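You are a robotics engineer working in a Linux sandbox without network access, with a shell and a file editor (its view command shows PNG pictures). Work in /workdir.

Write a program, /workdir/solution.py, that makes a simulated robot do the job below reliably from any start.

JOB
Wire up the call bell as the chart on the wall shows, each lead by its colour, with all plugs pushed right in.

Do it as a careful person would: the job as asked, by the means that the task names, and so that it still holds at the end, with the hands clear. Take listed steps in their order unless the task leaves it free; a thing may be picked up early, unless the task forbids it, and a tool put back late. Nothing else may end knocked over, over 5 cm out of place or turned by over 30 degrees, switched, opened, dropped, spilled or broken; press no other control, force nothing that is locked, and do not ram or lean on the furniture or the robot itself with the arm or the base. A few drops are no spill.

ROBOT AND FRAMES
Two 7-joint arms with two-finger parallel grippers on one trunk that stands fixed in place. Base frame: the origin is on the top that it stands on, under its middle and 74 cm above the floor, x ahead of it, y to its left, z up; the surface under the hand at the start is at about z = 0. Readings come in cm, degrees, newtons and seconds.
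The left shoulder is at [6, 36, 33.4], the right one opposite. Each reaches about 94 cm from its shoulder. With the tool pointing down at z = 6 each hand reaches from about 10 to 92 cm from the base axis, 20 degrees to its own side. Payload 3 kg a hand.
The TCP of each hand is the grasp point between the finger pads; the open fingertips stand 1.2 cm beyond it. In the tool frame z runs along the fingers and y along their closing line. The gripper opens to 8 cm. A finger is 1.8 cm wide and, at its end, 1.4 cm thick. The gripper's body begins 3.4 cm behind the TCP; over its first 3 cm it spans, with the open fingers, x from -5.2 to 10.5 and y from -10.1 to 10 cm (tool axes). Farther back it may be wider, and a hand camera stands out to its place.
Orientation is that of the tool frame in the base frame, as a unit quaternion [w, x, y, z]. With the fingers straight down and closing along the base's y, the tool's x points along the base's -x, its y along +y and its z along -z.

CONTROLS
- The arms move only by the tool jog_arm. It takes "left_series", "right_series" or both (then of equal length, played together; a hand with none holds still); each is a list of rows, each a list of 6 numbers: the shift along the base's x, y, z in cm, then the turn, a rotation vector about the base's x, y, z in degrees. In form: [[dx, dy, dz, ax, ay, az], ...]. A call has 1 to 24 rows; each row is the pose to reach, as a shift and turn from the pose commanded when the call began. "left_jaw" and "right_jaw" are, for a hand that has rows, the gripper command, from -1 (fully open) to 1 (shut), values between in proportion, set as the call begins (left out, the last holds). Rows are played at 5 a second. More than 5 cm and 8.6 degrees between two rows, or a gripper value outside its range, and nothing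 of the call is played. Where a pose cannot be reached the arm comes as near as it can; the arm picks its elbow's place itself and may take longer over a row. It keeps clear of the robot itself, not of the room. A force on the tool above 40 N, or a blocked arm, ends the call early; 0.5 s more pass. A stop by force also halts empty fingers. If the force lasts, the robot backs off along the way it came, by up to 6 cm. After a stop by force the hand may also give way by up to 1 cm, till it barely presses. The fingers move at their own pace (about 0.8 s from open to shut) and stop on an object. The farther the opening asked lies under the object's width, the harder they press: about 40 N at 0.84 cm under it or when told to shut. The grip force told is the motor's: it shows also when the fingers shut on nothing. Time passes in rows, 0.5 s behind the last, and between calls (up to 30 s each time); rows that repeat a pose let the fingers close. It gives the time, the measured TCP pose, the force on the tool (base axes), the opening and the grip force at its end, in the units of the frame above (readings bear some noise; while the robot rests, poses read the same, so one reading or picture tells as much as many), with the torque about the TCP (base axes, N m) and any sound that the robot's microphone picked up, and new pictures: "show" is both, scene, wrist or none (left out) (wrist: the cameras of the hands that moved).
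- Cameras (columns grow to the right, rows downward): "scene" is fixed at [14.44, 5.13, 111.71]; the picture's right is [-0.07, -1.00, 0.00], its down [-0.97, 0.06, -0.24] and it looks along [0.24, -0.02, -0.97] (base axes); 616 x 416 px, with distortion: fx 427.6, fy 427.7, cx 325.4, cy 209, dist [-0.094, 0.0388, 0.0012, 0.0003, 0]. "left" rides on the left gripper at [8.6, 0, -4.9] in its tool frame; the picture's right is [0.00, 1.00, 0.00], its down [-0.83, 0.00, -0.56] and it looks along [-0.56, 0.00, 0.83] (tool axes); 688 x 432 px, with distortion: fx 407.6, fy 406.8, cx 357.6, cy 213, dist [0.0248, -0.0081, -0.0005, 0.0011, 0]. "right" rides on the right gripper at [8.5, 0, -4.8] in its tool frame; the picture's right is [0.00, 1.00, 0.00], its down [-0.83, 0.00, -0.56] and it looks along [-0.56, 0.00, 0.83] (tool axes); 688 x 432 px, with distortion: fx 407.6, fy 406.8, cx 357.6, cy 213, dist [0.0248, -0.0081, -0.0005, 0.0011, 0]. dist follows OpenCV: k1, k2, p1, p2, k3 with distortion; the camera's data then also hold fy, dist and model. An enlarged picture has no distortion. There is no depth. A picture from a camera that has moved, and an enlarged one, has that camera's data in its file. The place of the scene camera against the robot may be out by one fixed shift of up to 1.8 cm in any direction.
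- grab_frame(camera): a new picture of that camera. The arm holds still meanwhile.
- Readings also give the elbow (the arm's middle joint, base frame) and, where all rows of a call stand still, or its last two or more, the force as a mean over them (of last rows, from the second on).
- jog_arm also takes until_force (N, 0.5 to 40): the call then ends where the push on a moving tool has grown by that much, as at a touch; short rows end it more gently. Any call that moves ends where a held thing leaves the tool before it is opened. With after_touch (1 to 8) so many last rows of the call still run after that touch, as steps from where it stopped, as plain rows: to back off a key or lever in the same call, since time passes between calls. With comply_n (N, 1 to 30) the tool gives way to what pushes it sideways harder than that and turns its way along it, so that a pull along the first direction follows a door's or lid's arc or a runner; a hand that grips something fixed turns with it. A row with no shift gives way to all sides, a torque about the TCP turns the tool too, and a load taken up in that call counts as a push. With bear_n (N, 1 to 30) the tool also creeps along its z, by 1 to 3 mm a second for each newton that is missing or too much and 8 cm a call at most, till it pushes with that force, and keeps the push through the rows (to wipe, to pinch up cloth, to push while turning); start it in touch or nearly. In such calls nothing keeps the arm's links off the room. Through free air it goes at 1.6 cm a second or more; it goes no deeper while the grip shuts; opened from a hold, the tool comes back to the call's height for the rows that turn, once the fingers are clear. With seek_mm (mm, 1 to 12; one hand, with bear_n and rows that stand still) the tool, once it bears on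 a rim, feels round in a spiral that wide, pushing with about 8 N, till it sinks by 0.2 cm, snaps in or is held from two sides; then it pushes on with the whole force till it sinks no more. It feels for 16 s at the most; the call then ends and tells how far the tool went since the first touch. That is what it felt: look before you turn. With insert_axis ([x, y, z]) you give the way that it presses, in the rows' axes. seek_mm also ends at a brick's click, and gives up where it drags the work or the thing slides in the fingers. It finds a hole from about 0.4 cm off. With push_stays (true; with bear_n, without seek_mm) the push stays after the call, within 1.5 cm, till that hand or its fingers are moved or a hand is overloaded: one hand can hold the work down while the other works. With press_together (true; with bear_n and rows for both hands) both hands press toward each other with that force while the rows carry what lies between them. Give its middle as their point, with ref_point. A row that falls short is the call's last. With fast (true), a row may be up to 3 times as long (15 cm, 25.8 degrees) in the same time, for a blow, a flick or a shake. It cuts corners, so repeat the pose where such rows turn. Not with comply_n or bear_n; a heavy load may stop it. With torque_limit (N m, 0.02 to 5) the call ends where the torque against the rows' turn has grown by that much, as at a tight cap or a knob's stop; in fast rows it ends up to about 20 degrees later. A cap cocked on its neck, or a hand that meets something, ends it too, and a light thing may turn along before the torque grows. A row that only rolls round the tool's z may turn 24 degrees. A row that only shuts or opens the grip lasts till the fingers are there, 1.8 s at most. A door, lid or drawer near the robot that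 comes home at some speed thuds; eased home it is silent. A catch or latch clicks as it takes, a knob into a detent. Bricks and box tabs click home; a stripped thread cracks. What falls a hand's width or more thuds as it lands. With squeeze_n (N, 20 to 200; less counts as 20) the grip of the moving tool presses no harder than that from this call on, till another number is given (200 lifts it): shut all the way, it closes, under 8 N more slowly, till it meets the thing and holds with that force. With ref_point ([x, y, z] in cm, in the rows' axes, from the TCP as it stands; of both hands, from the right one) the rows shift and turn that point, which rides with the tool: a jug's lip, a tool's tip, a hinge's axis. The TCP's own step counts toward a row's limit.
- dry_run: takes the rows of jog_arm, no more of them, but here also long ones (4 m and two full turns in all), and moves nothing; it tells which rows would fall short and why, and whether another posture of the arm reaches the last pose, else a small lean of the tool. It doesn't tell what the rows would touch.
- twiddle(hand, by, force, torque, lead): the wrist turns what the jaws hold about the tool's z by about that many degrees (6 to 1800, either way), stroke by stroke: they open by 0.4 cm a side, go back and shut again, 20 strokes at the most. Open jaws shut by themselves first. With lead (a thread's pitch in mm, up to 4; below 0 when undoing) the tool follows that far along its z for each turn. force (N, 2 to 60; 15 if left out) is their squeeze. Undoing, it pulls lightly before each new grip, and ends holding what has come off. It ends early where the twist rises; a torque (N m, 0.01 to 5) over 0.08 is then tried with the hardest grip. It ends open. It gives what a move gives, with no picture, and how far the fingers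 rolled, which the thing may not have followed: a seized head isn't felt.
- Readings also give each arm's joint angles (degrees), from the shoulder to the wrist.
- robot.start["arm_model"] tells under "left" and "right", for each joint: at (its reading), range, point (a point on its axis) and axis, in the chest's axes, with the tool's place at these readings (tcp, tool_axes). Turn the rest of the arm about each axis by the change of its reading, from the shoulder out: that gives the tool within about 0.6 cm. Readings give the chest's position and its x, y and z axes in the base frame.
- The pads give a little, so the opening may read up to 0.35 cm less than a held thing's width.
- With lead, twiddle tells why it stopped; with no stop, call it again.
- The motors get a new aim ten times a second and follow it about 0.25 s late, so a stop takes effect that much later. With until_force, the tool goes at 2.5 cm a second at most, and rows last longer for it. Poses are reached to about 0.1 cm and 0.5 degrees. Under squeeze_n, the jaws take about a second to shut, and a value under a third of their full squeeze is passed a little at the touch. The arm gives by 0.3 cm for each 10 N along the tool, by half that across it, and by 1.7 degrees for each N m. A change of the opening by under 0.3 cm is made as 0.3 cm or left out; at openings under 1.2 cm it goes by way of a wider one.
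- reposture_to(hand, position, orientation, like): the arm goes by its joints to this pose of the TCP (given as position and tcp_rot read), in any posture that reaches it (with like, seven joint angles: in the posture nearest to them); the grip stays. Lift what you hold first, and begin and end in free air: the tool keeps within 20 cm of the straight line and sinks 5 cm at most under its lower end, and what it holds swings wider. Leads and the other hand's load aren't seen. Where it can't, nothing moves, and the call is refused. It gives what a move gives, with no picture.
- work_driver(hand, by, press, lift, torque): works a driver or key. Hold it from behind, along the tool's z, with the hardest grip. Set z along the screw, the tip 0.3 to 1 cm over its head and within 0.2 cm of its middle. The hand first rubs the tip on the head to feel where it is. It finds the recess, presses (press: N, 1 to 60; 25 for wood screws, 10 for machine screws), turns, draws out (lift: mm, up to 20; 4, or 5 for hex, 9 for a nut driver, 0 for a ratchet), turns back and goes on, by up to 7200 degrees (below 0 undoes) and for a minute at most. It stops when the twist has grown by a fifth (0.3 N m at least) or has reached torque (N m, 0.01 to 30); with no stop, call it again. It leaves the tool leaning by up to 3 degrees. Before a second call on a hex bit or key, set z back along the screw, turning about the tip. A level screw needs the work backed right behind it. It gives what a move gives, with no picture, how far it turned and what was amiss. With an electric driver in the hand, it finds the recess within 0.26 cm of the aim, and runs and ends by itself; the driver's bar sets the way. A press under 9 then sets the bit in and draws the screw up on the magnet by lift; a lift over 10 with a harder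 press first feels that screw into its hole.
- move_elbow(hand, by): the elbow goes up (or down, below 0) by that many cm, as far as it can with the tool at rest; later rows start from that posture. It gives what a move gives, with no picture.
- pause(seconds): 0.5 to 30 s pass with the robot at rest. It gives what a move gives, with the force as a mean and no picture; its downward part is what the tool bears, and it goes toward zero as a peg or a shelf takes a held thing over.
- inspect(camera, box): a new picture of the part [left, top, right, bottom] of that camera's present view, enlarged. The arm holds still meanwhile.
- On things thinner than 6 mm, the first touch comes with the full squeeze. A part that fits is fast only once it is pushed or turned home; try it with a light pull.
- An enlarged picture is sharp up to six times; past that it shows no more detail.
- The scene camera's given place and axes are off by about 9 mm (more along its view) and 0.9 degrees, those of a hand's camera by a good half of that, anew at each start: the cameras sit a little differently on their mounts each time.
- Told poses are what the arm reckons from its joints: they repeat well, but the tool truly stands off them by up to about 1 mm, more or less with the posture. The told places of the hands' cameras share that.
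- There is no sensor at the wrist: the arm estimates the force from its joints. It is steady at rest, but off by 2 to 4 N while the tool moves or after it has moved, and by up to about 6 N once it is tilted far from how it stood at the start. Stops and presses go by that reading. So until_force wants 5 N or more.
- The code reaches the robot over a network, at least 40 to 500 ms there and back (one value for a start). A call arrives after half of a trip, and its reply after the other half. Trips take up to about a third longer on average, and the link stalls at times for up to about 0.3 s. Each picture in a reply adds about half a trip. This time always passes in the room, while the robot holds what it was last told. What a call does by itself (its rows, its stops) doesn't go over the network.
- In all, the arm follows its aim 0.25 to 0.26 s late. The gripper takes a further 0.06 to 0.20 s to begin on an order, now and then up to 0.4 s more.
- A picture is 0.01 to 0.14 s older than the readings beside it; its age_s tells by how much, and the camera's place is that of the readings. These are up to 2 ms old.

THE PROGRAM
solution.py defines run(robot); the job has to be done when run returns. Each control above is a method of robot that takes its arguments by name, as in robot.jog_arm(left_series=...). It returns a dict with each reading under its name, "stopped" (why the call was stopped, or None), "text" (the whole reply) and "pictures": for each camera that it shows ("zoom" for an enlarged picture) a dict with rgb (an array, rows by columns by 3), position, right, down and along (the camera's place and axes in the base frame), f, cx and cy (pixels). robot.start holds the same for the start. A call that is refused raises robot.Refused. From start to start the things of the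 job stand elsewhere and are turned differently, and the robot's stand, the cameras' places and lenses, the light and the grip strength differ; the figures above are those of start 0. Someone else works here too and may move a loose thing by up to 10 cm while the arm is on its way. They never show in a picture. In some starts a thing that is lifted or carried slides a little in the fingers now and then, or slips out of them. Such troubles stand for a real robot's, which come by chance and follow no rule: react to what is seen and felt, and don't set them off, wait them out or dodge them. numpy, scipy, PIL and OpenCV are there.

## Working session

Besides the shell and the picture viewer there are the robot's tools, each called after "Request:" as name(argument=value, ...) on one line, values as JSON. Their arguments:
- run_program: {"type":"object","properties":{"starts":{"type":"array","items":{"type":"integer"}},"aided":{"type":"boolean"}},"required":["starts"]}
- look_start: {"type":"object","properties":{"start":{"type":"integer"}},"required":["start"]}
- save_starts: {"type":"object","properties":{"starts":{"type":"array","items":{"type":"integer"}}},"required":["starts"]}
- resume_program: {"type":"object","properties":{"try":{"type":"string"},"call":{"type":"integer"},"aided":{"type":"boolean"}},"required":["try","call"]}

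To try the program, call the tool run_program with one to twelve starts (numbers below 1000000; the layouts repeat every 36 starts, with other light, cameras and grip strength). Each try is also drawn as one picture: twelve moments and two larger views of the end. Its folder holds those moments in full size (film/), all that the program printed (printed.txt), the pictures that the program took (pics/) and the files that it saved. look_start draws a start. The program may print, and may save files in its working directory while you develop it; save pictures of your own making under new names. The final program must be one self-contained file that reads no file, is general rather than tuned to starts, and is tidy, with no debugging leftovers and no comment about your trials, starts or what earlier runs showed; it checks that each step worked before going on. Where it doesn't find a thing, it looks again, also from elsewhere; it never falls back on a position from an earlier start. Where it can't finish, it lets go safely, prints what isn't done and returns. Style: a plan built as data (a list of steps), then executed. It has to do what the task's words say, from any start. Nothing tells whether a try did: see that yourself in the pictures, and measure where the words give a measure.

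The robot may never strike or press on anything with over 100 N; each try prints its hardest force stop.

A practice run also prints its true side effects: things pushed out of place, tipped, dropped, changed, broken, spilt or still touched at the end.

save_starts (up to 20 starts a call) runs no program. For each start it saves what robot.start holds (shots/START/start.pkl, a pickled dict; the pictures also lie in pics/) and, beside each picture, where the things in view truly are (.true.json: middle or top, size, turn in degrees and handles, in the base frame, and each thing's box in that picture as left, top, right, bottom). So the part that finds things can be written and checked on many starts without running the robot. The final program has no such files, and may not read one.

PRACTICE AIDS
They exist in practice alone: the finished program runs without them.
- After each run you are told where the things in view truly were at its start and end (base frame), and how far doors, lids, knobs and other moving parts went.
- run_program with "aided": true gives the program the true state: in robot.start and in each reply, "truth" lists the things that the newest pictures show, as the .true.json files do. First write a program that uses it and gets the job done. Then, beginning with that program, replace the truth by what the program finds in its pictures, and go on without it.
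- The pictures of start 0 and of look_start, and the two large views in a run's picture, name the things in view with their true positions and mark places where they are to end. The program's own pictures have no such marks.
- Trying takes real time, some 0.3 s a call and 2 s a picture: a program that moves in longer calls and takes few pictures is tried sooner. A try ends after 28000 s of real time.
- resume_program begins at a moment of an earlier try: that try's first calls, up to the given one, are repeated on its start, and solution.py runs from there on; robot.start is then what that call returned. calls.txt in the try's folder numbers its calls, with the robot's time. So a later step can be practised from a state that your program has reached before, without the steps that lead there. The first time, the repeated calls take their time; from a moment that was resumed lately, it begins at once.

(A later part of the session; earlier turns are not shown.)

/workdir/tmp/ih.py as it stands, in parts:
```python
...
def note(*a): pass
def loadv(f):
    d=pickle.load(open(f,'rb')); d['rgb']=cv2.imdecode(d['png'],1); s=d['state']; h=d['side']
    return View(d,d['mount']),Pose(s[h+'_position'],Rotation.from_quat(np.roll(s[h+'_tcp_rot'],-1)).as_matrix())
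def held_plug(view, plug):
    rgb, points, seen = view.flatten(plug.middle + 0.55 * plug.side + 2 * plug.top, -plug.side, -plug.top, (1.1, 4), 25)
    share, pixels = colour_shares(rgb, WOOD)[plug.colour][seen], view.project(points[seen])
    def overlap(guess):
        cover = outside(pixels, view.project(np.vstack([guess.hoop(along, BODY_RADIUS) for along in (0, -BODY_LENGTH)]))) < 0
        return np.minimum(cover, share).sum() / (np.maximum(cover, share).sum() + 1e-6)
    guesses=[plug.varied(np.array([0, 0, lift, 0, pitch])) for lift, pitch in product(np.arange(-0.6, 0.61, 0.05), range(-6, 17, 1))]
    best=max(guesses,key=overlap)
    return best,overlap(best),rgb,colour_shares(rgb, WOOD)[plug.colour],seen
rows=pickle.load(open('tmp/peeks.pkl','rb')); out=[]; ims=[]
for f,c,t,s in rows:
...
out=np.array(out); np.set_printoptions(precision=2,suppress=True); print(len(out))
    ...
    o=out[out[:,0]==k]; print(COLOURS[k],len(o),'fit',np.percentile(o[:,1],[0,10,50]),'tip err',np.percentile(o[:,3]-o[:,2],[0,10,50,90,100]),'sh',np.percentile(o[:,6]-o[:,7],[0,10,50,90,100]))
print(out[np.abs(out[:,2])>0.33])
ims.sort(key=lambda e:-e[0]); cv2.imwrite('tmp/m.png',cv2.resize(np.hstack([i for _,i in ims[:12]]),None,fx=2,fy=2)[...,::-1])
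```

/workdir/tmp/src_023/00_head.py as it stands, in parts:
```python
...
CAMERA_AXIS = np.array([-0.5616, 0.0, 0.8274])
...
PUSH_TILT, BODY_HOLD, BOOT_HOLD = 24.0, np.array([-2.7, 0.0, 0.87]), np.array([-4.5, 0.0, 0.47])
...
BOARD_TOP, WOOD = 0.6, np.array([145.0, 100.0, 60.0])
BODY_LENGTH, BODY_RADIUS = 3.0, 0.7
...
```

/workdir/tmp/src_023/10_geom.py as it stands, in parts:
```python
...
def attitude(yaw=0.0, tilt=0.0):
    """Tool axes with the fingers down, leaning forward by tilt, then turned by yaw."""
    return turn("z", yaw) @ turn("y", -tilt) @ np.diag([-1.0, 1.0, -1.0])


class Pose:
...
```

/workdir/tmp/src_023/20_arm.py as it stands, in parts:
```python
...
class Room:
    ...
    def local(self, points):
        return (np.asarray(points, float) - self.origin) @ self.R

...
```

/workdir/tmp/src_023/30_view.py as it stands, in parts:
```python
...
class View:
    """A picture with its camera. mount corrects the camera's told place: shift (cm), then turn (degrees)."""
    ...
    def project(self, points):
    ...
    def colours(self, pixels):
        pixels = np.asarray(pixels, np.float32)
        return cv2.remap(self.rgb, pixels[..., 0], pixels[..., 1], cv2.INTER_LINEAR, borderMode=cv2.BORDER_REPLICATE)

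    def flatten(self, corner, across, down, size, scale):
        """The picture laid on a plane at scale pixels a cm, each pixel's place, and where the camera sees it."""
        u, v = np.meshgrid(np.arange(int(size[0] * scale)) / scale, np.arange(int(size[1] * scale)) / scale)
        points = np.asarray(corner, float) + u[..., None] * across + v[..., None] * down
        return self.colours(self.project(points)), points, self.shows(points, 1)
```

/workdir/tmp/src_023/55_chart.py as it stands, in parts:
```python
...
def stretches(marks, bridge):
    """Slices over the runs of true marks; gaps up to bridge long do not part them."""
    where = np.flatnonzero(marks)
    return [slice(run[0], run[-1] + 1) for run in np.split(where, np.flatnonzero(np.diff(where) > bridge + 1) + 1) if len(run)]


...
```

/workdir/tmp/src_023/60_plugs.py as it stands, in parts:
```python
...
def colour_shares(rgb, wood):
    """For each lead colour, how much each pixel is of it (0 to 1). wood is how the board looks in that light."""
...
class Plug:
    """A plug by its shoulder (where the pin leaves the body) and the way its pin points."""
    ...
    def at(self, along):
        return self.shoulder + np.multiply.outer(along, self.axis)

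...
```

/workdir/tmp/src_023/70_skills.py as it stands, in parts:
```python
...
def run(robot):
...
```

```bash
cd /workdir && python3 - <<'E'
s=open('tmp/ih.py').read()
s=s.replace("""    return View(d,d['mount']),Pose(s[h+'_position'],Rotation.from_quat(np.roll(s[h+'_tcp_rot'],-1)).as_matrix())""",
"""    v=View(d,d['mount']); ax=v.told[1]; T=np.array([[0,1,0],[-CAMERA_AXIS[2],0,CAMERA_AXIS[0]],CAMERA_AXIS]); R=ax.T@T
    import re,os
    n=int(os.path.basename(f)[1:5]); l=[l for l in open(os.path.dirname(f)+'/log.txt') if l.startswith('#%d '%(n-1))][0]
    p=np.array(eval(re.search(r'p=(\\[.*?\\])',l)[1])); CH.append(np.r_[(v.told[0]-p)@R, np.degrees(np.arcsin((R@attitude(0,PUSH_TILT).T)[2,0]))])
    return v,Pose(p,R)""").replace("def loadv","CH=[]\ndef loadv")
s+="\nprint(np.percentile(CH,[0,50,100],axis=0))\n"
open('tmp/ih.py','w').write(s)
E
time python3 tmp/ih.py
```

```text
178
red 47 fit [0.43 0.53 0.56] tip err [-0.7  -0.57  0.12  0.73  0.82] sh [-0.55 -0.48 -0.3  -0.04  0.05]
green 49 fit [0.45 0.54 0.59] tip err [-0.58 -0.15  0.6   0.85  0.97] sh [-0.45 -0.35 -0.06  0.05  0.09]
blue 42 fit [0.45 0.53 0.62] tip err [-0.56 -0.07  0.68  0.91  0.95] sh [-0.49 -0.34 -0.03  0.09  0.12]
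yellow 40 fit [0.44 0.5  0.57] tip err [-0.83 -0.24  0.29  0.63  0.88] sh [-0.52 -0.45 -0.22  0.01  0.06]
[[ 2.    0.57 -0.34  0.1  -2.    9.   -0.37 -0.24]
 [ 4.    0.55  0.61  1.01  8.   15.    0.24  0.19]
 [ 4.    0.45  0.51  0.26  6.   11.   -0.31  0.19]
 [ 4.    0.55  0.57  1.09  7.   16.    0.26  0.2 ]]
[[ 8.32 -0.12 -4.93 -0.26]
 [ 8.61 -0.   -4.87  0.03]
 [ 8.72  0.1  -4.42  0.35]][ WARN:0@226.003] global loadsave.cpp:1063 imwrite_ Unsupported depth image for selected encoder is fallbacked to CV_8U.

real	3m46.526s
user	3m35.768s
sys	0m0.510s
```

```bash
cd /workdir && python3 - <<'E'
s=open('tmp/ih.py').read()
a=s.index('def held_plug'); b=s.index("rows=pickle")
s=s[:a]+'''def held_plug(view, plug):
    rgb, points, seen = view.flatten(plug.shoulder + 0.2 * plug.side + 2 * plug.top, -plug.side, -plug.top, (0.4, 4), 40)
    sh=colour_shares(rgb, WOOD)[plug.colour]
    runs = [run for run in stretches((sh.mean(1) > 0.4) & seen.all(1), 3) if run.stop - run.start > 8]
    if not runs: return plug,0,rgb,sh,seen
    eye, (top, bottom) = plug.local(view.eye), plug.local(points[[runs[0].start, runs[0].stop - 1], 0])[:, 2]
    front = top - BODY_RADIUS
    rear = bottom + (bottom - eye[2]) * BODY_LENGTH / eye[0] - 0.45
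    return Plug(plug.colour, plug.shoulder + front * plug.top, BODY_LENGTH * plug.axis + (front - rear) * plug.top),rear,rgb,sh,seen
'''+s[b:]
s=s.replace("for _,i in ims[:12]]),None,fx=2,fy=2)[...,::-1])","for _,i in ims[:16]]),None,fx=2,fy=2)[...,::-1].astype(np.uint8))")
s=s.replace("print(out[np.abs(out[:,2])>0.33])","print(out[(np.abs(out[:,2])>0.3)|(np.abs(out[:,3]-out[:,2])>0.25)])")
open('tmp/ih.py','w').write(s)
E
time python3 tmp/ih.py
```

```text
178
red 47 fit [-0.23 -0.14 -0.07] tip err [-1.26 -1.05 -0.76  0.    0.11] sh [-0.69 -0.6  -0.43 -0.06 -0.01]
green 49 fit [-0.24 -0.16 -0.06] tip err [-1.07 -0.9  -0.37  0.1   0.15] sh [-0.58 -0.5  -0.07  0.    0.07]
blue 42 fit [-0.23 -0.15 -0.07] tip err [-1.03 -0.74 -0.25  0.14  0.17] sh [-0.59 -0.45 -0.06  0.04  0.06]
yellow 40 fit [-0.3  -0.17 -0.06] tip err [-1.43 -0.99 -0.54  0.01  0.09] sh [-0.74 -0.57 -0.3  -0.03  0.01]
[[ 3.   -0.23  0.01 -0.87  0.   -6.18 -0.55  0.01]
 [ 1.   -0.03  0.01 -0.77  0.   -7.06 -0.4   0.01]
 [ 3.   -0.15  0.02 -0.99  0.   -8.   -0.57  0.02]
 [ 4.   -0.07  0.06 -0.88  0.   -7.73 -0.48  0.06]
 [ 2.   -0.03  0.08 -0.71  1.   -6.49 -0.38  0.03]
 [ 1.   -0.07  0.13 -0.82  0.   -7.18 -0.45  0.13]
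 [ 1.   -0.07  0.02 -0.83  0.   -7.23 -0.45  0.02]
 [ 2.   -0.13  0.09 -0.82  1.   -6.51 -0.48  0.04]
 [ 1.    0.    0.04 -0.7   0.   -6.68 -0.35  0.04]
 [ 1.   -0.06  0.01 -0.84  0.   -7.46 -0.45  0.01]
 [ 2.   -0.06  0.01 -0.69  0.   -6.07 -0.37  0.01]
 [ 3.    0.37 -0.03 -0.46  0.   -7.92 -0.05 -0.03]
 [ 4.   -0.06  0.05 -0.79  0.   -6.92 -0.42  0.05]
 [ 1.    0.01  0.08 -0.86  0.   -8.28 -0.42  0.08]
 [ 2.   -0.05  0.05 -0.84  0.   -7.56 -0.45  0.05]
 [ 1.   -0.12  0.29 -0.97  3.   -8.08 -0.55  0.14]
 [ 2.    0.44  0.04 -0.38  0.   -7.81  0.02  0.04]
 [ 1.   -0.08  0.   -0.77  0.   -6.57 -0.42  0.  ]
 [ 1.   -0.05  0.03 -0.6   0.   -5.2  -0.33  0.03]
 [ 2.   -0.03  0.02 -0.52  0.   -4.59 -0.27  0.02]
 [ 4.    0.43  0.06 -0.42  0.   -8.12  0.    0.06]
 [ 4.   -0.04  0.11 -0.71  0.   -6.32 -0.38  0.11]
 [ 1.   -0.01  0.06 -0.49  0.   -4.6  -0.25  0.06]
 [ 3.   -0.07  0.04 -0.48  0.   -3.89 -0.27  0.04]
 [ 4.   -0.03  0.05 -0.41  0.   -3.63 -0.23  0.05]
 [ 4.   -0.03  0.04 -0.76  0.   -6.97 -0.4   0.04]
 [ 4.    0.43 -0.01 -0.47  0.   -8.56 -0.02 -0.01]
 [ 1.   -0.03  0.   -0.27  0.   -2.21 -0.15  0.  ]
 [ 1.   -0.03  0.08 -0.71  0.   -6.47 -0.37  0.08]
 [ 2.   -0.07  0.01 -0.83  0.   -7.27 -0.45  0.01]
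 [ 3.   -0.03 -0.01 -0.67  0.   -6.1  -0.35 -0.01]
 [ 3.    0.37  0.01 -0.46  0.   -7.91 -0.05  0.01]
 [ 1.   -0.04  0.05 -1.06  0.   -9.71 -0.55  0.05]
 [ 2.   -0.04  0.04 -0.95  0.   -8.72 -0.5   0.04]
 [ 2.   -0.06  0.04 -0.64  0.   -5.46 -0.35  0.04]
 [ 1.   -0.01  0.03 -0.64  0.   -6.02 -0.32  0.03]
 [ 4.   -0.    0.02 -0.64  0.   -6.09 -0.33  0.02]
 [ 2.   -0.06  0.04 -0.49  0.   -4.17 -0.27  0.04]
 [ 1.   -0.08  0.   -0.67  0.   -5.69 -0.38  0.  ]
 [ 1.    0.    0.08 -0.55  0.   -5.3  -0.28  0.08]
 [ 3.   -0.12  0.1  -0.58  0.   -4.33 -0.35  0.1 ]
 [ 4.   -0.04  0.02 -0.56  0.   -4.96 -0.3   0.02]
 [ 4.    0.01  0.01 -0.76  0.   -7.3  -0.37  0.01]
 [ 4.    0.35  0.04 -0.5   0.   -8.12 -0.07  0.04]
 [ 1.   -0.14 -0.03 -0.91  0.   -7.33 -0.52 -0.03]
 [ 1.   -0.17  0.18 -0.93  2.   -7.22 -0.55  0.08]
 [ 3.   -0.08  0.05 -0.32  0.   -2.37 -0.2   0.05]
 [ 1.    0.01 -0.02 -0.9   0.   -8.71 -0.45 -0.02]
 [ 1.   -0.11 -0.03 -0.98  0.   -8.31 -0.55 -0.03]
 [ 4.   -0.12  0.01 -0.92  0.   -7.61 -0.53  0.01]
 [ 4.   -0.07  0.04 -0.58  0.   -4.85 -0.32  0.04]
 [ 1.   -0.07 -0.03 -0.63  0.   -5.39 -0.35 -0.03]
 [ 2.   -0.14  0.01 -0.61  0.   -4.4  -0.37  0.01]
 [ 2.   -0.   -0.03 -0.4   0.   -3.78 -0.2  -0.03]
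 [ 1.   -0.04  0.06 -0.7   0.   -6.28 -0.37  0.06]
 [ 4.   -0.03  0.02 -0.67 -1.   -6.17 -0.35  0.07]
 [ 3.   -0.1  -0.02 -0.7   0.   -5.67 -0.4  -0.02]
 [ 3.    0.4   0.06 -0.35  0.   -7.12  0.02  0.06]
 [ 3.   -0.02  0.05 -0.63  0.   -5.81 -0.32  0.05]
 [ 4.    0.02  0.06 -0.62  0.   -6.07 -0.3   0.06]
 [ 4.    0.12 -0.13 -0.47 -3.   -5.69 -0.17  0.02]
 [ 2.   -0.04  0.05 -0.61  0.   -5.43 -0.33  0.05]
 [ 1.   -0.06  0.06 -0.64  0.   -5.48 -0.35  0.06]
 [ 2.   -0.08  0.04 -0.57  0.   -4.68 -0.32  0.04]
 [ 1.   -0.05  0.08 -0.65  0.   -5.73 -0.35  0.08]
 [ 2.    0.02  0.07 -0.66  0.   -6.5  -0.33  0.07]
 [ 3.   -0.07  0.06 -0.68  0.   -5.82 -0.37  0.06]
 [ 1.   -0.07  0.03 -0.73  0.   -6.3  -0.4   0.03]
 [ 1.   -0.03  0.01 -0.67  0.   -6.07 -0.35  0.01]
 [ 2.   -0.03  0.11 -0.62  0.   -5.61 -0.32  0.11]
 [ 1.   -0.11  0.   -0.83  0.   -6.87 -0.47  0.  ]
 [ 2.   -0.22 -0.34 -1.03 -2.   -7.74 -0.63 -0.24]
 [ 1.    0.    0.19 -0.75  1.   -7.14 -0.37  0.14]
 [ 3.   -0.08  0.07 -0.72  0.   -6.03 -0.4   0.07]
 [ 4.   -0.1   0.03 -0.85  0.   -7.14 -0.48  0.03]
 [ 4.   -0.3   0.61  0.59  8.    8.48  0.15  0.19]
 [ 2.   -0.13 -0.02 -1.02  0.   -8.46 -0.58 -0.02]
 [ 3.   -0.15 -0.32 -0.84 -2.   -6.58 -0.5  -0.22]
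 [ 3.   -0.1  -0.01 -0.75  0.   -6.16 -0.42 -0.01]
 [ 4.   -0.17  0.51 -0.93  6.   -7.18 -0.55  0.19]
 [ 2.   -0.21  0.08 -0.99  2.   -7.39 -0.6  -0.02]
 [ 1.   -0.04  0.24 -0.76  2.   -6.93 -0.4   0.14]
 [ 1.   -0.11  0.08 -0.84  1.   -6.91 -0.48  0.03]
 [ 1.   -0.12 -0.02 -0.83  0.   -6.72 -0.48 -0.02]
 [ 2.   -0.13  0.04 -0.81  1.   -6.51 -0.47 -0.01]
 [ 3.    0.3   0.29 -0.3   4.   -5.8  -0.    0.08]
 [ 4.   -0.13  0.   -0.87  0.   -7.08 -0.5   0.  ]
 [ 1.   -0.09  0.03 -0.71  0.   -5.91 -0.4   0.03]
 [ 4.   -0.12  0.27 -0.78  3.   -6.33 -0.45  0.12]
 [ 4.   -0.18  0.57  0.53  7.    6.71  0.18  0.2 ]
 [ 3.   -0.15  0.28 -0.75  3.   -5.77 -0.45  0.13]
 [ 1.   -0.01  0.   -0.99  0.   -9.31 -0.5   0.  ]
 [ 3.    0.4   0.03 -0.54  0.   -8.94 -0.08  0.03]
 [ 4.   -0.19  0.01 -1.01  0.   -7.86 -0.6   0.01]
 [ 2.   -0.02  0.04 -0.92  0.   -8.63 -0.47  0.04]
 [ 1.   -0.11 -0.04 -1.08 -1.   -9.28 -0.6   0.01]
 [ 4.   -0.13  0.03 -0.96  0.   -7.88 -0.55  0.03]
 [ 4.    0.36  0.03 -0.41  0.   -7.36 -0.03  0.03]
 [ 2.    0.41  0.02 -0.55  0.   -9.18 -0.08  0.02]
 [ 3.    0.34  0.2  -0.24  3.   -5.51  0.05  0.05]
 [ 1.   -0.15 -0.02 -1.09  0.   -8.98 -0.62 -0.02]
 [ 2.    0.42  0.02 -0.42  0.   -7.99  0.    0.02]
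 [ 1.   -0.1  -0.07 -0.75  0.   -6.12 -0.42 -0.07]
 [ 1.   -0.23  0.   -1.07  0.   -7.98 -0.65  0.  ]
 [ 4.   -0.08  0.04 -0.96  0.   -8.36 -0.53  0.04]
 [ 4.   -0.04  0.04 -0.5   0.   -4.39 -0.28  0.04]
 [ 2.    0.39  0.05 -0.48  0.   -8.31 -0.05  0.05]
 [ 3.    0.42  0.02 -0.37  0.   -7.55  0.02  0.02]
 [ 1.   -0.04 -0.02 -0.71  0.   -6.36 -0.37 -0.02]
 [ 3.   -0.03  0.05 -0.67  0.   -6.11 -0.35  0.05]
 [ 4.   -0.05  0.05 -0.65  0.   -5.65 -0.35  0.05]
 [ 1.   -0.02  0.02 -0.63  0.   -5.83 -0.33  0.02]
 [ 2.   -0.11  0.   -0.63  0.   -4.97 -0.38  0.  ]]
[[ 8.32 -0.12 -4.93 -0.26]
 [ 8.61 -0.   -4.87  0.03]
 [ 8.72  0.1  -4.42  0.35]]
real	0m6.778s
user	0m6.308s
sys	0m0.409s
```

View /workdir/tmp/m.png

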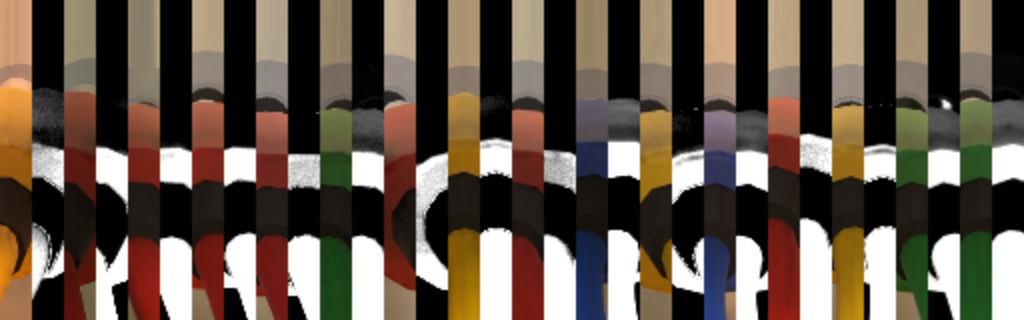

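```bash
cd /workdir && python3 - <<'E'
s=open('tmp/ih.py').read()
a=s.index('def held_plug'); b=s.index("rows=pickle")
s=s[:a]+'''def held_plug(view, plug):
    heights = np.arange(1.7, -0.6, -0.025)
    front, rear = (view.colours(view.project(plug.at(along) + np.outer(heights, plug.top)[:, None] + np.outer(np.linspace(-0.12, 0.12, 7), plug.side)))
                   .mean(1, keepdims=True) for along in (0, -BODY_LENGTH))
    sh=colour_shares(rear, WOOD)[plug.colour]
    rims = [run for run in stretches(sh[:, 0] > 0.5, 2) if run.stop - run.start > 4]
    if not rims: return plug,0,rear,sh,0
    rim=rims[0]
    tints = front[:, 0] / front.sum(2)
    own, behind = np.median(rear[rim, 0] / rear[rim].sum(2), axis=0), np.median(tints[:8], axis=0)
    t=(tints - behind) @ (own - behind) / np.sum((own - behind) ** 2)
    body = [run for run in stretches(t > 0.2, 1) if run.stop - run.start > 8]
    if not body: return plug,0,rear,sh,0
    f, r = heights[body[0].start] - BODY_RADIUS, heights[rim.stop - 1] - 0.45
    return Plug(plug.colour, plug.shoulder + f * plug.top, BODY_LENGTH * plug.axis + (f - r) * plug.top),r,np.repeat(front,12,1),np.repeat(t[:,None].clip(0,1),12,1),0
'''+s[b:]
s=s.replace("print(out[(np.abs(out[:,2])>0.3)|(np.abs(out[:,3]-out[:,2])>0.25)])","print(out[(np.abs(out[:,2])>0.3)|(np.abs(out[:,3]-out[:,2])>0.3)][:25])")
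s=s.replace("fx=2,fy=2","fx=3,fy=3")
open('tmp/ih.py','w').write(s)
E
time python3 tmp/ih.py
```

```text
178
red 47 fit [-0.17 -0.1  -0.05] tip err [-0.44 -0.03  0.03  0.07  0.12] sh [-0.15 -0.06 -0.02  0.02  0.07]
green 49 fit [-0.25 -0.15 -0.05] tip err [-0.52 -0.02  0.05  0.09  0.14] sh [-0.09 -0.06 -0.01  0.03  0.07]
blue 42 fit [-0.25 -0.15 -0.07] tip err [-0.65 -0.02  0.07  0.2   0.6 ] sh [-0.35 -0.08 -0.01  0.08  0.53]
yellow 40 fit [-0.27 -0.13 -0.05] tip err [-0.45 -0.07  0.04  0.11  0.16] sh [-0.08 -0.06 -0.01  0.04  0.07]
[[ 4.    0.48  0.06 -0.37  0.   -8.06  0.05  0.06]
 [ 3.   -0.02  0.04 -0.47  0.   -4.29 -0.25  0.04]
 [ 3.    0.   -0.01  0.3   0.    2.86  0.15 -0.01]
 [ 2.    0.45  0.27 -0.25  3.   -6.65  0.1   0.12]
 [ 3.   -0.1  -0.08  0.25  0.    3.34  0.08 -0.08]
 [ 4.    0.43  0.02 -0.42  0.   -8.06  0.    0.02]
 [ 3.    0.    0.05 -0.6   0.   -5.71 -0.3   0.05]
 [ 4.    0.38  0.06 -0.32  0.   -6.65  0.03  0.06]
 [ 2.   -0.2  -0.34 -0.3  -2.   -0.95 -0.25 -0.24]
 [ 1.    0.4   0.14 -0.3   2.   -6.65  0.05  0.04]
 [ 4.   -0.27  0.61  0.62  8.    8.53  0.18  0.19]
 [ 3.   -0.12 -0.32 -0.27 -2.   -1.43 -0.2  -0.22]
 [ 4.   -0.15  0.51  0.55  6.    6.65  0.2   0.19]
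 [ 4.   -0.17  0.57  0.57  7.    7.13  0.2   0.2 ]
 [ 4.    0.48  0.03 -0.42  0.   -8.53  0.03  0.03]
 [ 3.    0.48  0.2   0.62  3.    1.43  0.55  0.05]
 [ 3.    0.48  0.02  0.62  0.    1.43  0.55  0.02]]
[[ 8.32 -0.12 -4.93 -0.26]
 [ 8.61 -0.   -4.87  0.03]
 [ 8.72  0.1  -4.42  0.35]]
real	0m6.427s
user	0m6.167s
sys	0m0.325s
```

```bash
cd /workdir && cat > tmp/en.py <<'E'
import glob,re,numpy as np,collections
R=collections.defaultdict(list); nosnap=[]
for lg in sorted(glob.glob('runs/02[03]_*/log.txt')+glob.glob('runs/017_*/log.txt')):
    L=open(lg).read().split('\n')
    for i,l in enumerate(L):
        if 'INHAND' in l:
            c=l.split()[1]; P=lambda l:np.array(eval(re.search(r'p=(\[.*?\])',l)[1]))
            if not L[i+1].startswith('#') or 'jog_arm' not in L[i+1]: continue
            d=P(L[i+1])[0]-P(L[i-2])[0]-0.6
            seq=[]
            for m in L[i+1:i+14]:
                if "_jaw" in m: break
                seq.append(m)
            snap=any('snap' in m for m in seq); R[c=='black'].append(d)
            if not snap or any('seek' in m for m in seq) or (c!='black' and d<1.5): nosnap.append((lg[5:-8],L[i+1].split()[0],c,round(d,2),'snap' if snap else 'NO',[ (round(P(m)[0],1),re.search(r'F=\[(.*?),',m)[1],'S' if 'seek' in m else '*' if 'stopped' in m else '') for m in seq if m.startswith('#')]))
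for k in R: print(k,len(R[k]),np.percentile(R[k],[0,2,5,10,25,50,75,100]).round(2))
for n in nosnap: print(str(n).replace('np.float64','').replace("'",'')[:230])
E
python3 tmp/en.py
```

```text
False 283 [-0.23  0.08  1.1   1.25  1.38  1.86  1.98  2.23]
True 71 [0.05 0.1  0.25 0.33 0.38 0.46 0.53 0.86]
(017_start36, #155, yellow, (1.34), snap, [((46.2), 2.8, *), ((47.6), 2.1, ), ((47.6), 2.7, ), ((48.0), 2.9, ), ((48.0), 2.8, )])
(017_start36, #250, green, (1.45), snap, [((46.3), 0.3, *), ((47.8), 1.3, ), ((47.8), 0.9, )])
(017_start36, #446, blue, (1.43), snap, [((46.3), 3.2, *), ((47.4), 1.3, ), ((47.4), 0.3, ), ((47.9), 0.3, ), ((47.9), -2.7, )])
(017_start38, #118, red, (1.46), snap, [((46.2), 2.4, *), ((47.2), 2.7, ), ((47.2), 0.7, ), ((47.8), -1.0, ), ((47.8), -2.3, )])
(017_start38, #168, blue, (1.41), snap, [((46.2), 3.4, *), ((47.2), 1.8, ), ((47.2), 0.3, ), ((47.9), 0.3, ), ((47.8), -3.7, )])
(017_start38, #323, green, (1.29), snap, [((46.0), 1.4, *), ((47.6), 0.2, ), ((47.6), 1.5, ), ((47.9), 1.6, ), ((47.9), -1.2, )])
(017_start38, #432, green, (1.44), snap, [((46.1), 2.0, *), ((47.6), 0.7, ), ((47.6), 0.4, ), ((47.8), 0.9, ), ((47.8), 2.0, )])
(017_start39, #154, yellow, (1.37), snap, [((46.2), 1.5, *), ((47.7), 3.2, ), ((47.7), 2.5, ), ((48.1), 3.7, ), ((48.1), -0.4, )])
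(017_start39, #432, green, (1.17), snap, [((45.9), 0.1, *), ((47.8), -1.9, ), ((47.8), 0.3, )])
(017_start39, #512, blue, (1.39), snap, [((46.2), 2.9, *), ((47.4), 1.4, ), ((47.4), 0.5, ), ((47.8), 1.7, ), ((47.8), -2.8, )])
(017_start39, #577, blue, (1.38), snap, [((46.1), 3.1, *), ((47.6), 3.3, ), ((47.6), -0.5, ), ((47.9), -1.3, ), ((47.9), 0.6, )])
(017_start41, #65, red, (1.38), snap, [((46.2), 5.4, *), ((47.4), 2.7, ), ((47.4), 2.2, ), ((47.8), 1.5, ), ((47.8), -1.8, )])
(017_start41, #93, red, (1.31), snap, [((46.1), 2.8, *), ((47.5), 3.6, ), ((47.5), 2.7, ), ((48.0), 2.6, ), ((48.0), 1.2, )])
(017_start50, #247, green, (1.1), snap, [((45.9), 5.3, *), ((47.6), 7.4, ), ((47.6), 3.5, )])
(017_start50, #291, blue, (1.21), snap, [((46.0), -0.3, *), ((47.4), -2.0, ), ((47.4), -0.5, ), ((48.0), -2.2, ), ((48.0), -3.6, )])
(017_start53, #92, red, (0.16), snap, [((45.0), 0.7, *), ((46.8), -0.2, S), ((47.7), -1.0, ), ((47.7), -1.4, ), ((47.9), -0.2, ), ((47.9), -1.1, )])
(017_start53, #334, green, (1.36), snap, [((46.2), 4.3, *), ((47.6), 5.7, ), ((47.6), 1.1, ), ((47.9), 1.5, ), ((47.9), -1.1, )])
(017_start53, #457, blue, (1.27), snap, [((46.1), 3.8, *), ((47.6), 2.3, ), ((47.6), 1.7, ), ((48.1), 1.2, ), ((48.1), -2.4, )])
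(017_start56, #243, blue, (1.36), snap, [((46.0), 3.0, *), ((47.4), 1.3, ), ((47.4), 1.3, ), ((47.8), 0.8, ), ((47.8), -0.3, )])
(017_start57, #68, red, (1.39), snap, [((46.1), 4.2, *), ((47.3), 2.2, ), ((47.3), 1.8, ), ((47.9), 1.6, ), ((47.9), -1.2, )])
(017_start57, #215, yellow, (1.43), snap, [((46.2), 2.9, *), ((47.5), 3.1, ), ((47.5), 0.7, ), ((47.9), -0.8, ), ((47.9), -0.5, )])
(017_start57, #306, green, (1.44), snap, [((46.2), 4.3, *), ((47.4), 2.1, ), ((47.4), 3.0, ), ((48.0), 1.6, ), ((48.0), 1.3, )])
(017_start60, #92, yellow, (1.28), snap, [((46.0), 2.6, *), ((47.3), 1.0, ), ((47.3), -0.1, ), ((47.8), -1.0, ), ((47.8), -2.8, )])
(017_start60, #230, green, (1.2), snap, [((46.0), 0.2, *), ((47.8), -2.8, ), ((47.8), -2.5, )])
(017_start61, #66, red, (1.35), snap, [((46.2), 2.3, *), ((47.6), 3.4, ), ((47.5), 0.1, ), ((47.9), 1.2, ), ((47.9), -0.9, )])
(017_start64, #162, red, (1.37), snap, [((46.1), 4.1, *), ((47.6), 2.7, ), ((47.6), -1.4, ), ((47.9), -1.4, ), ((47.9), -3.1, )])
(017_start64, #207, blue, (1.32), snap, [((46.2), 2.7, *), ((47.4), 2.3, ), ((47.4), -0.9, ), ((47.9), 0.9, ), ((47.9), -2.6, )])
(017_start64, #311, yellow, (1.37), snap, [((46.2), 1.0, *), ((47.6), 0.1, ), ((47.6), 0.0, ), ((48.1), -0.5, ), ((48.1), -2.1, )])
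(017_start64, #401, green, (1.45), snap, [((46.3), 3.7, *), ((47.7), 2.3, ), ((47.7), 1.7, ), ((48.0), 1.8, ), ((48.0), 1.0, )])
(017_start64, #471, yellow, (1.1), snap, [((46.0), -0.4, *), ((47.7), -3.1, ), ((47.7), -1.0, ), ((47.9), -1.3, ), ((47.9), -3.4, )])
(017_start65, #274, red, (1.38), snap, [((46.2), 3.7, *), ((47.6), 3.0, ), ((47.6), 2.4, ), ((47.9), 4.4, ), ((47.9), 0.5, )])
(017_start65, #345, yellow, (0.07), snap, [((44.9), -0.1, *), ((48.0), 0.6, S)])
(020_start101, #309, red, (1.06), snap, [((45.7), 3.0, *), ((47.5), -0.6, ), ((47.5), 2.2, ), ((47.5), -1.1, *), ((47.5), -0.9, )])
(020_start101, #367, blue, (1.31), snap, [((46.1), 5.1, *), ((47.6), 4.2, ), ((47.6), 0.1, ), ((48.1), -0.6, ), ((48.1), 1.8, ), ((48.1), 1.4, *), ((48.1), 2.1, )])
(020_start15, #540, blue, (1.46), snap, [((46.2), 5.6, *), ((47.4), 5.4, ), ((47.4), 0.0, ), ((47.9), 1.4, ), ((47.9), -4.4, ), ((47.9), 1.4, *), ((47.9), 3.1, )])
(020_start16, #243, red, (1.29), snap, [((46.2), 1.5, *), ((47.8), 4.3, ), ((47.8), 0.5, ), ((48.1), -1.1, ), ((48.1), 0.2, ), ((48.1), -1.4, *), ((48.1), -0.1, )])
(020_start16, #376, blue, (1.37), snap, [((46.2), 4.0, *), ((47.4), 5.7, ), ((47.4), -0.1, ), ((48.0), 1.5, ), ((48.0), -4.0, ), ((48.0), 3.4, *), ((48.0), 1.6, )])
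(020_start18, #260, red, (1.4), snap, [((46.1), 1.4, *), ((47.6), 0.7, ), ((47.6), 0.9, ), ((47.9), 3.3, ), ((47.9), -4.5, ), ((47.9), -0.2, *), ((47.9), -0.5, )])
(020_start18, #349, blue, (1.21), snap, [((46.0), -1.9, *), ((47.6), 0.0, ), ((47.6), 0.1, ), ((48.1), 2.1, ), ((48.1), -2.0, ), ((48.1), 0.1, *), ((48.1), 0.4, )])
(020_start22, #238, red, (1.32), snap, [((46.1), 3.1, *), ((47.5), 1.8, ), ((47.5), -0.1, ), ((47.8), -0.6, ), ((47.8), -4.5, ), ((47.8), -0.6, *), ((47.8), 0.5, )])
(020_start22, #275, green, (1.45), snap, [((46.2), 2.7, *), ((47.7), 0.8, ), ((47.7), -0.1, ), ((47.9), -1.7, *), ((47.9), 0.2, )])
(020_start22, #517, blue, (1.37), snap, [((46.2), 1.9, *), ((47.9), 2.0, ), ((47.9), -1.5, ), ((47.9), -2.0, *), ((47.9), -1.6, )])
(020_start26, #160, black, (0.05), NO, [((46.8), 0.3, *), ((47.3), -7.4, S), ((47.4), -8.1, ), ((47.4), -6.2, ), ((48.0), -6.3, ), ((48.0), -7.0, ), ((48.0), -0.3, *)])
(020_start26, #260, red, (1.37), snap, [((46.2), 6.5, *), ((47.6), 5.4, ), ((47.6), 2.2, ), ((47.9), -2.5, ), ((47.9), -0.7, ), ((47.9), -1.7, *), ((47.9), 0.1, )])
(020_start26, #375, yellow, (0.07), snap, [((45.0), -0.2, *), ((46.9), -1.1, S), ((47.9), -2.1, ), ((47.9), -0.5, ), ((48.0), -0.6, *), ((48.0), -0.4, )])
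(020_start26, #472, blue, (1.32), snap, [((46.2), 0.4, *), ((47.4), 0.2, ), ((47.4), -2.6, ), ((48.0), -2.5, ), ((48.0), -3.7, ), ((48.0), -0.8, *), ((48.0), 1.0, )])
(020_start27, #132, black, (0.06), snap, [((46.8), -1.6, *), ((47.4), -2.3, S), ((47.5), -2.1, ), ((47.5), -2.5, ), ((47.8), -2.9, ), ((47.8), -4.1, ), ((47.8), -1.9, *), ((47.8), -0.8, )])
(020_start27, #249, red, (1.4), snap, [((46.1), -0.9, *), ((47.6), -2.4, ), ((47.6), -2.4, ), ((47.8), -3.9, ), ((47.8), -2.2, ), ((47.8), -2.6, *), ((47.8), -2.2, )])
(020_start27, #317, red, (1.48), snap, [((46.2), -0.6, *), ((47.5), -1.8, ), ((47.5), 0.5, ), ((47.8), -0.9, ), ((47.8), -3.8, ), ((47.9), -2.8, *), ((47.8), 0.0, )])
(020_start32, #398, yellow, (1.32), snap, [((46.0), -1.9, *), ((47.3), -2.7, ), ((47.3), -0.9, ), ((48.3), -1.5, ), ((48.3), 0.1, ), ((48.3), -0.8, *), ((48.3), -0.5, )])
(020_start32, #469, blue, (1.45), snap, [((46.2), 6.4, *), ((47.2), 7.3, ), ((47.2), -2.2, ), ((47.9), -1.9, ), ((48.0), -2.3, ), ((48.0), 3.1, *), ((47.9), 1.3, )])
(020_start66, #201, blue, (1.32), snap, [((46.1), 3.3, *), ((47.5), 2.5, ), ((47.5), -0.4, ), ((47.9), 1.6, ), ((47.9), -4.4, ), ((47.9), -0.1, *), ((47.9), 0.1, )])
(020_start66, #307, blue, (1.4), snap, [((46.1), 4.0, *), ((47.6), 4.8, ), ((47.6), -0.5, ), ((48.0), -0.3, ), ((48.0), -2.4, ), ((48.0), -0.4, *), ((48.0), -0.3, )])
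(020_start66, #443, green, (1.21), snap, [((46.0), -0.3, *), ((47.6), -1.6, ), ((47.6), 0.0, ), ((47.9), -0.7, ), ((47.9), -0.8, ), ((47.9), 1.9, *), ((47.9), -1.7, )])
(020_start66, #472, green, (1.39), snap, [((46.2), 3.3, *), ((47.3), 4.0, ), ((47.3), -1.3, ), ((47.9), -2.5, ), ((47.9), -1.6, ), ((47.9), 1.7, *), ((47.9), 2.4, )])
(020_start74, #86, green, (1.42), snap, [((46.2), 3.0, *), ((47.6), 2.1, ), ((47.6), 1.3, ), ((48.0), -0.4, ), ((48.0), -3.3, ), ((48.0), -0.4, *), ((48.0), -0.4, )])
(020_start74, #113, green, (1.17), snap, [((46.0), 0.4, *), ((47.7), 0.2, ), ((47.7), -1.7, ), ((47.7), -2.5, *), ((47.7), 1.0, )])
(020_start75, #371, yellow, (1.27), snap, [((46.1), 3.2, *), ((47.3), 3.0, ), ((47.3), -2.8, ), ((47.9), -2.2, ), ((47.9), -5.4, ), ((47.9), -0.9, *), ((47.9), 1.6, )])
(020_start89, #86, green, (1.15), snap, [((46.0), -3.4, *), ((47.7), -3.0, ), ((47.7), -1.3, ), ((47.9), -2.1, ), ((47.9), -2.3, ), ((47.9), -1.1, *), ((47.9), -0.4, )])
(020_start89, #113, green, (1.44), snap, [((46.3), 3.5, *), ((47.7), 0.1, ), ((47.7), 1.5, ), ((48.0), 1.0, ), ((48.0), -1.0, ), ((48.0), -2.6, *), ((48.0), -1.4, )])
(020_start89, #286, red, (1.27), snap, [((46.1), 1.8, *), ((47.6), 3.7, ), ((47.6), -0.1, ), ((48.1), -2.3, ), ((48.1), -3.3, ), ((48.1), -0.1, *), ((48.1), 0.3, )])
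(020_start89, #440, yellow, (1.4), snap, [((46.3), 0.5, *), ((47.6), 0.6, ), ((47.6), -0.2, ), ((48.1), 0.6, ), ((48.1), -1.6, ), ((48.1), -2.0, *), ((48.1), -1.6, )])
(020_start89, #467, yellow, (1.22), snap, [((46.1), 1.1, *), ((47.5), -0.6, ), ((47.5), -1.3, ), ((47.8), -2.0, ), ((47.8), -5.6, ), ((47.8), -2.2, *), ((47.8), -1.5, )])
(020_start89, #584, blue, (0.05), snap, [((44.9), 0.1, *), ((46.8), 0.2, S), ((47.8), 1.9, ), ((47.8), -4.0, ), ((47.8), -1.1, *), ((47.8), -0.4, )])
(023_start110, #128, green, (-0.23), snap, [((44.5), -0.6, *), ((47.6), -1.2, S), ((47.6), -1.5, *), ((47.6), -1.2, )])
(023_start110, #382, red, (1.46), snap, [((46.1), 5.5, *), ((47.2), 4.8, ), ((47.2), -0.9, ), ((47.8), -0.3, ), ((47.8), -3.6, ), ((47.7), -0.6, *), ((47.7), 1.0, )])
(023_start110, #456, blue, (1.4), snap, [((46.1), 3.0, *), ((47.5), 1.4, ), ((47.5), -1.8, ), ((47.8), 0.0, ), ((47.8), -4.3, ), ((47.8), -2.8, *), ((47.8), -0.5, )])
(023_start110, #558, yellow, (0.08), NO, [((44.8), -0.9, *), ((45.0), -10.6, S), ((48.4), -8.9, ), ((48.4), -3.9, ), ((48.8), -6.6, ), ((48.8), -5.4, )])
(023_start111, #218, blue, (0.17), snap, [((45.0), -1.9, *), ((48.0), -2.1, ), ((48.0), -2.0, ), ((48.0), -2.2, *), ((48.0), 0.1, )])
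(023_start111, #487, yellow, (-0.19), NO, [((44.6), -3.2, *), ((45.5), -6.9, S), ((48.5), -7.2, ), ((48.5), -1.5, ), ((48.7), -2.9, ), ((48.7), -1.6, )])
(023_start125, #102, green, (1.34), snap, [((46.0), 7.2, *), ((47.5), 7.3, ), ((47.5), 1.6, ), ((47.9), 1.4, ), ((47.9), 0.0, ), ((47.9), 5.4, *), ((47.9), 1.7, )])
(023_start125, #273, red, (1.42), snap, [((46.1), 7.6, *), ((47.4), 7.6, ), ((47.4), 0.8, ), ((47.8), -0.9, ), ((47.8), -1.2, ), ((47.8), 5.1, *), ((47.8), 2.6, )])
(023_start125, #516, blue, (1.34), snap, [((46.0), 4.3, *), ((47.6), 3.0, ), ((47.6), -0.7, ), ((47.7), 0.8, *), ((47.7), 1.7, )])
(023_start125, #570, blue, (1.36), snap, [((46.0), 5.0, *), ((47.4), 3.6, ), ((47.4), 0.5, ), ((47.8), -1.5, ), ((47.8), -2.8, ), ((47.8), -0.9, *), ((47.8), 0.5, )])
(023_start137, #237, red, (1.24), snap, [((46.0), -0.8, *), ((47.4), -1.2, ), ((47.4), -1.5, ), ((47.9), -1.1, ), ((47.9), -3.2, ), ((47.9), -1.1, *), ((47.9), -0.8, )])
(023_start137, #319, red, (1.35), snap, [((46.1), 1.2, *), ((47.4), 0.8, ), ((47.4), -0.9, ), ((47.9), 0.2, ), ((47.8), -3.6, ), ((47.9), -1.6, *), ((47.9), -1.1, )])
(023_start137, #416, green, (1.31), snap, [((46.0), -1.0, *), ((47.4), -0.2, ), ((47.4), -2.1, ), ((48.0), -1.6, ), ((48.0), -1.6, ), ((48.0), -0.3, *), ((48.0), -0.4, )])
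(023_start137, #496, green, (1.27), snap, [((46.0), 2.4, *), ((47.7), 1.8, ), ((47.7), -2.0, ), ((47.7), -2.0, *), ((47.7), -1.5, )])
(023_start137, #566, blue, (0.31), snap, [((45.0), -0.3, *), ((47.9), -2.0, ), ((47.9), -1.9, ), ((48.0), -3.6, *), ((48.0), -0.1, )])
(023_start137, #690, yellow, (1.41), snap, [((46.2), 2.2, *), ((47.6), 1.5, ), ((47.6), 0.7, ), ((47.9), 0.9, ), ((47.9), -2.0, ), ((47.9), -0.2, *), ((47.9), 0.0, )])
(023_start31, #153, yellow, (1.31), snap, [((46.2), 3.4, *), ((47.7), 2.7, ), ((47.7), 1.2, ), ((48.2), -1.2, ), ((48.2), -0.6, ), ((48.2), 1.8, *), ((48.2), -0.8, )])
(023_start31, #185, yellow, (0.0), NO, [((44.8), 0.9, *), ((45.1), -6.9, S), ((48.7), -3.5, ), ((48.7), -2.0, ), ((48.8), -4.8, ), ((48.8), -2.0, )])
(023_start31, #362, green, (1.16), snap, [((46.0), -1.4, *), ((47.8), -2.5, ), ((47.8), 1.9, ), ((48.2), 0.1, ), ((48.2), -3.0, ), ((48.2), -0.7, *), ((48.2), 0.5, )])
(023_start31, #531, blue, (1.38), snap, [((46.2), 5.8, *), ((47.6), 4.1, ), ((47.6), 0.8, ), ((47.9), -1.1, ), ((47.9), -2.9, ), ((47.9), 1.8, *), ((47.9), 1.8, )])
(023_start31, #563, blue, (0.18), snap, [((45.0), 1.4, *), ((47.8), 1.6, ), ((47.8), -1.3, ), ((47.9), 0.5, *), ((47.9), 2.5, )])
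(023_start33, #141, blue, (1.42), snap, [((46.3), 4.1, *), ((47.4), 4.9, ), ((47.4), 0.5, ), ((47.9), -0.7, ), ((47.9), -3.6, ), ((47.9), -0.2, *), ((47.9), -0.1, )])
(023_start33, #173, blue, (1.36), snap, [((46.2), 2.2, *), ((47.8), 2.7, ), ((47.8), -0.4, ), ((47.8), -0.9, *), ((47.8), -0.4, )])
(023_start34, #146, red, (1.41), snap, [((46.1), 5.2, *), ((47.4), 6.1, ), ((47.4), -1.0, ), ((47.9), -0.2, ), ((47.9), -4.0, ), ((47.9), 0.0, *), ((47.9), 0.9, )])
(023_start34, #524, blue, (0.19), snap, [((44.9), -0.3, *), ((47.8), -0.3, ), ((47.8), 0.5, ), ((47.8), 0.3, *), ((47.8), 0.3, )])
(023_start35, #139, red, (1.11), snap, [((45.8), -1.5, *), ((47.7), -1.7, ), ((47.7), -3.0, ), ((47.8), -0.6, *), ((47.8), 1.0, )])
(023_start35, #242, green, (1.34), snap, [((46.0), 4.8, *), ((47.6), 2.3, ), ((47.6), 1.1, ), ((47.9), 1.7, ), ((47.9), 0.2, ), ((47.9), 1.2, *), ((47.9), 1.6, )])
(023_start35, #282, blue, (1.16), snap, [((45.9), -1.5, *), ((47.5), -2.0, ), ((47.5), -4.8, ), ((48.0), -4.7, ), ((48.0), -5.9, ), ((48.0), 0.6, *), ((48.0), 1.7, )])
(023_start43, #141, red, (1.39), snap, [((46.1), 0.2, *), ((47.3), -1.6, ), ((47.3), 0.3, ), ((47.9), -0.2, ), ((47.9), -3.1, ), ((48.0), -1.0, *), ((48.0), -1.1, )])
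(023_start43, #176, red, (1.3), snap, [((46.1), 5.9, *), ((47.5), 2.5, ), ((47.5), 1.3, ), ((47.8), 2.3, ), ((47.8), -2.8, ), ((47.8), -1.5, *), ((47.8), -0.9, )])
(023_start43, #269, yellow, (1.28), snap, [((46.0), -0.7, *), ((47.2), -0.4, ), ((47.2), -1.2, ), ((47.8), -0.7, ), ((47.8), -5.7, ), ((47.8), -1.2, *), ((47.8), 0.9, )])
(023_start46, #103, red, (1.35), snap, [((46.1), 2.1, *), ((47.8), -1.3, ), ((47.8), 1.6, ), ((47.8), -0.7, *), ((47.8), -0.4, )])
(023_start46, #175, blue, (1.33), snap, [((46.0), 2.9, *), ((47.6), 0.9, ), ((47.6), 0.9, ), ((47.9), 1.7, ), ((47.9), -3.2, ), ((47.9), -0.7, *), ((47.9), -1.0, )])
(023_start46, #220, yellow, (1.4), snap, [((46.2), 2.6, *), ((47.7), 2.2, ), ((47.7), 1.7, ), ((47.9), 1.6, ), ((47.9), -0.7, ), ((47.9), 0.4, *), ((47.9), 1.7, )])
(023_start46, #278, yellow, (1.15), snap, [((45.9), -0.9, *), ((47.6), -5.6, ), ((47.6), -3.2, ), ((47.8), -2.2, ), ((47.8), -7.0, ), ((47.8), 1.7, *), ((47.8), 1.6, )])
(023_start47, #421, green, (1.33), snap, [((46.1), 3.7, *), ((47.8), 4.1, ), ((47.8), 0.4, ), ((47.9), -1.2, *), ((47.9), -0.5, )])
(023_start47, #482, blue, (1.43), snap, [((46.3), 4.6, *), ((47.5), 6.9, ), ((47.6), -2.7, ), ((48.0), -2.2, ), ((48.0), -2.5, ), ((48.0), -0.5, *), ((48.0), -0.8, )])
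(023_start51, #143, yellow, (1.48), snap, [((46.2), 3.6, *), ((47.4), 2.3, ), ((47.4), 0.5, ), ((47.9), -0.2, ), ((47.9), -3.3, ), ((47.9), -2.8, *), ((47.9), 0.9, )])
(023_start51, #178, yellow, (1.04), snap, [((45.8), 0.6, *), ((47.5), -2.4, ), ((47.5), -0.3, ), ((47.7), -1.3, ), ((47.7), -5.5, ), ((47.7), 0.5, *), ((47.7), -1.2, )])
(023_start51, #466, blue, (1.41), snap, [((46.1), 2.5, *), ((46.9), -1.3, ), ((46.9), -3.0, ), ((47.9), -5.7, ), ((47.9), -5.5, ), ((47.9), -1.2, *), ((47.9), 0.1, )])
(023_start51, #523, blue, (1.34), snap, [((46.1), 3.0, *), ((47.5), 1.3, ), ((47.5), -1.3, ), ((47.9), -3.5, ), ((47.9), 1.0, ), ((47.9), -1.8, *), ((47.9), -0.6, )])
```

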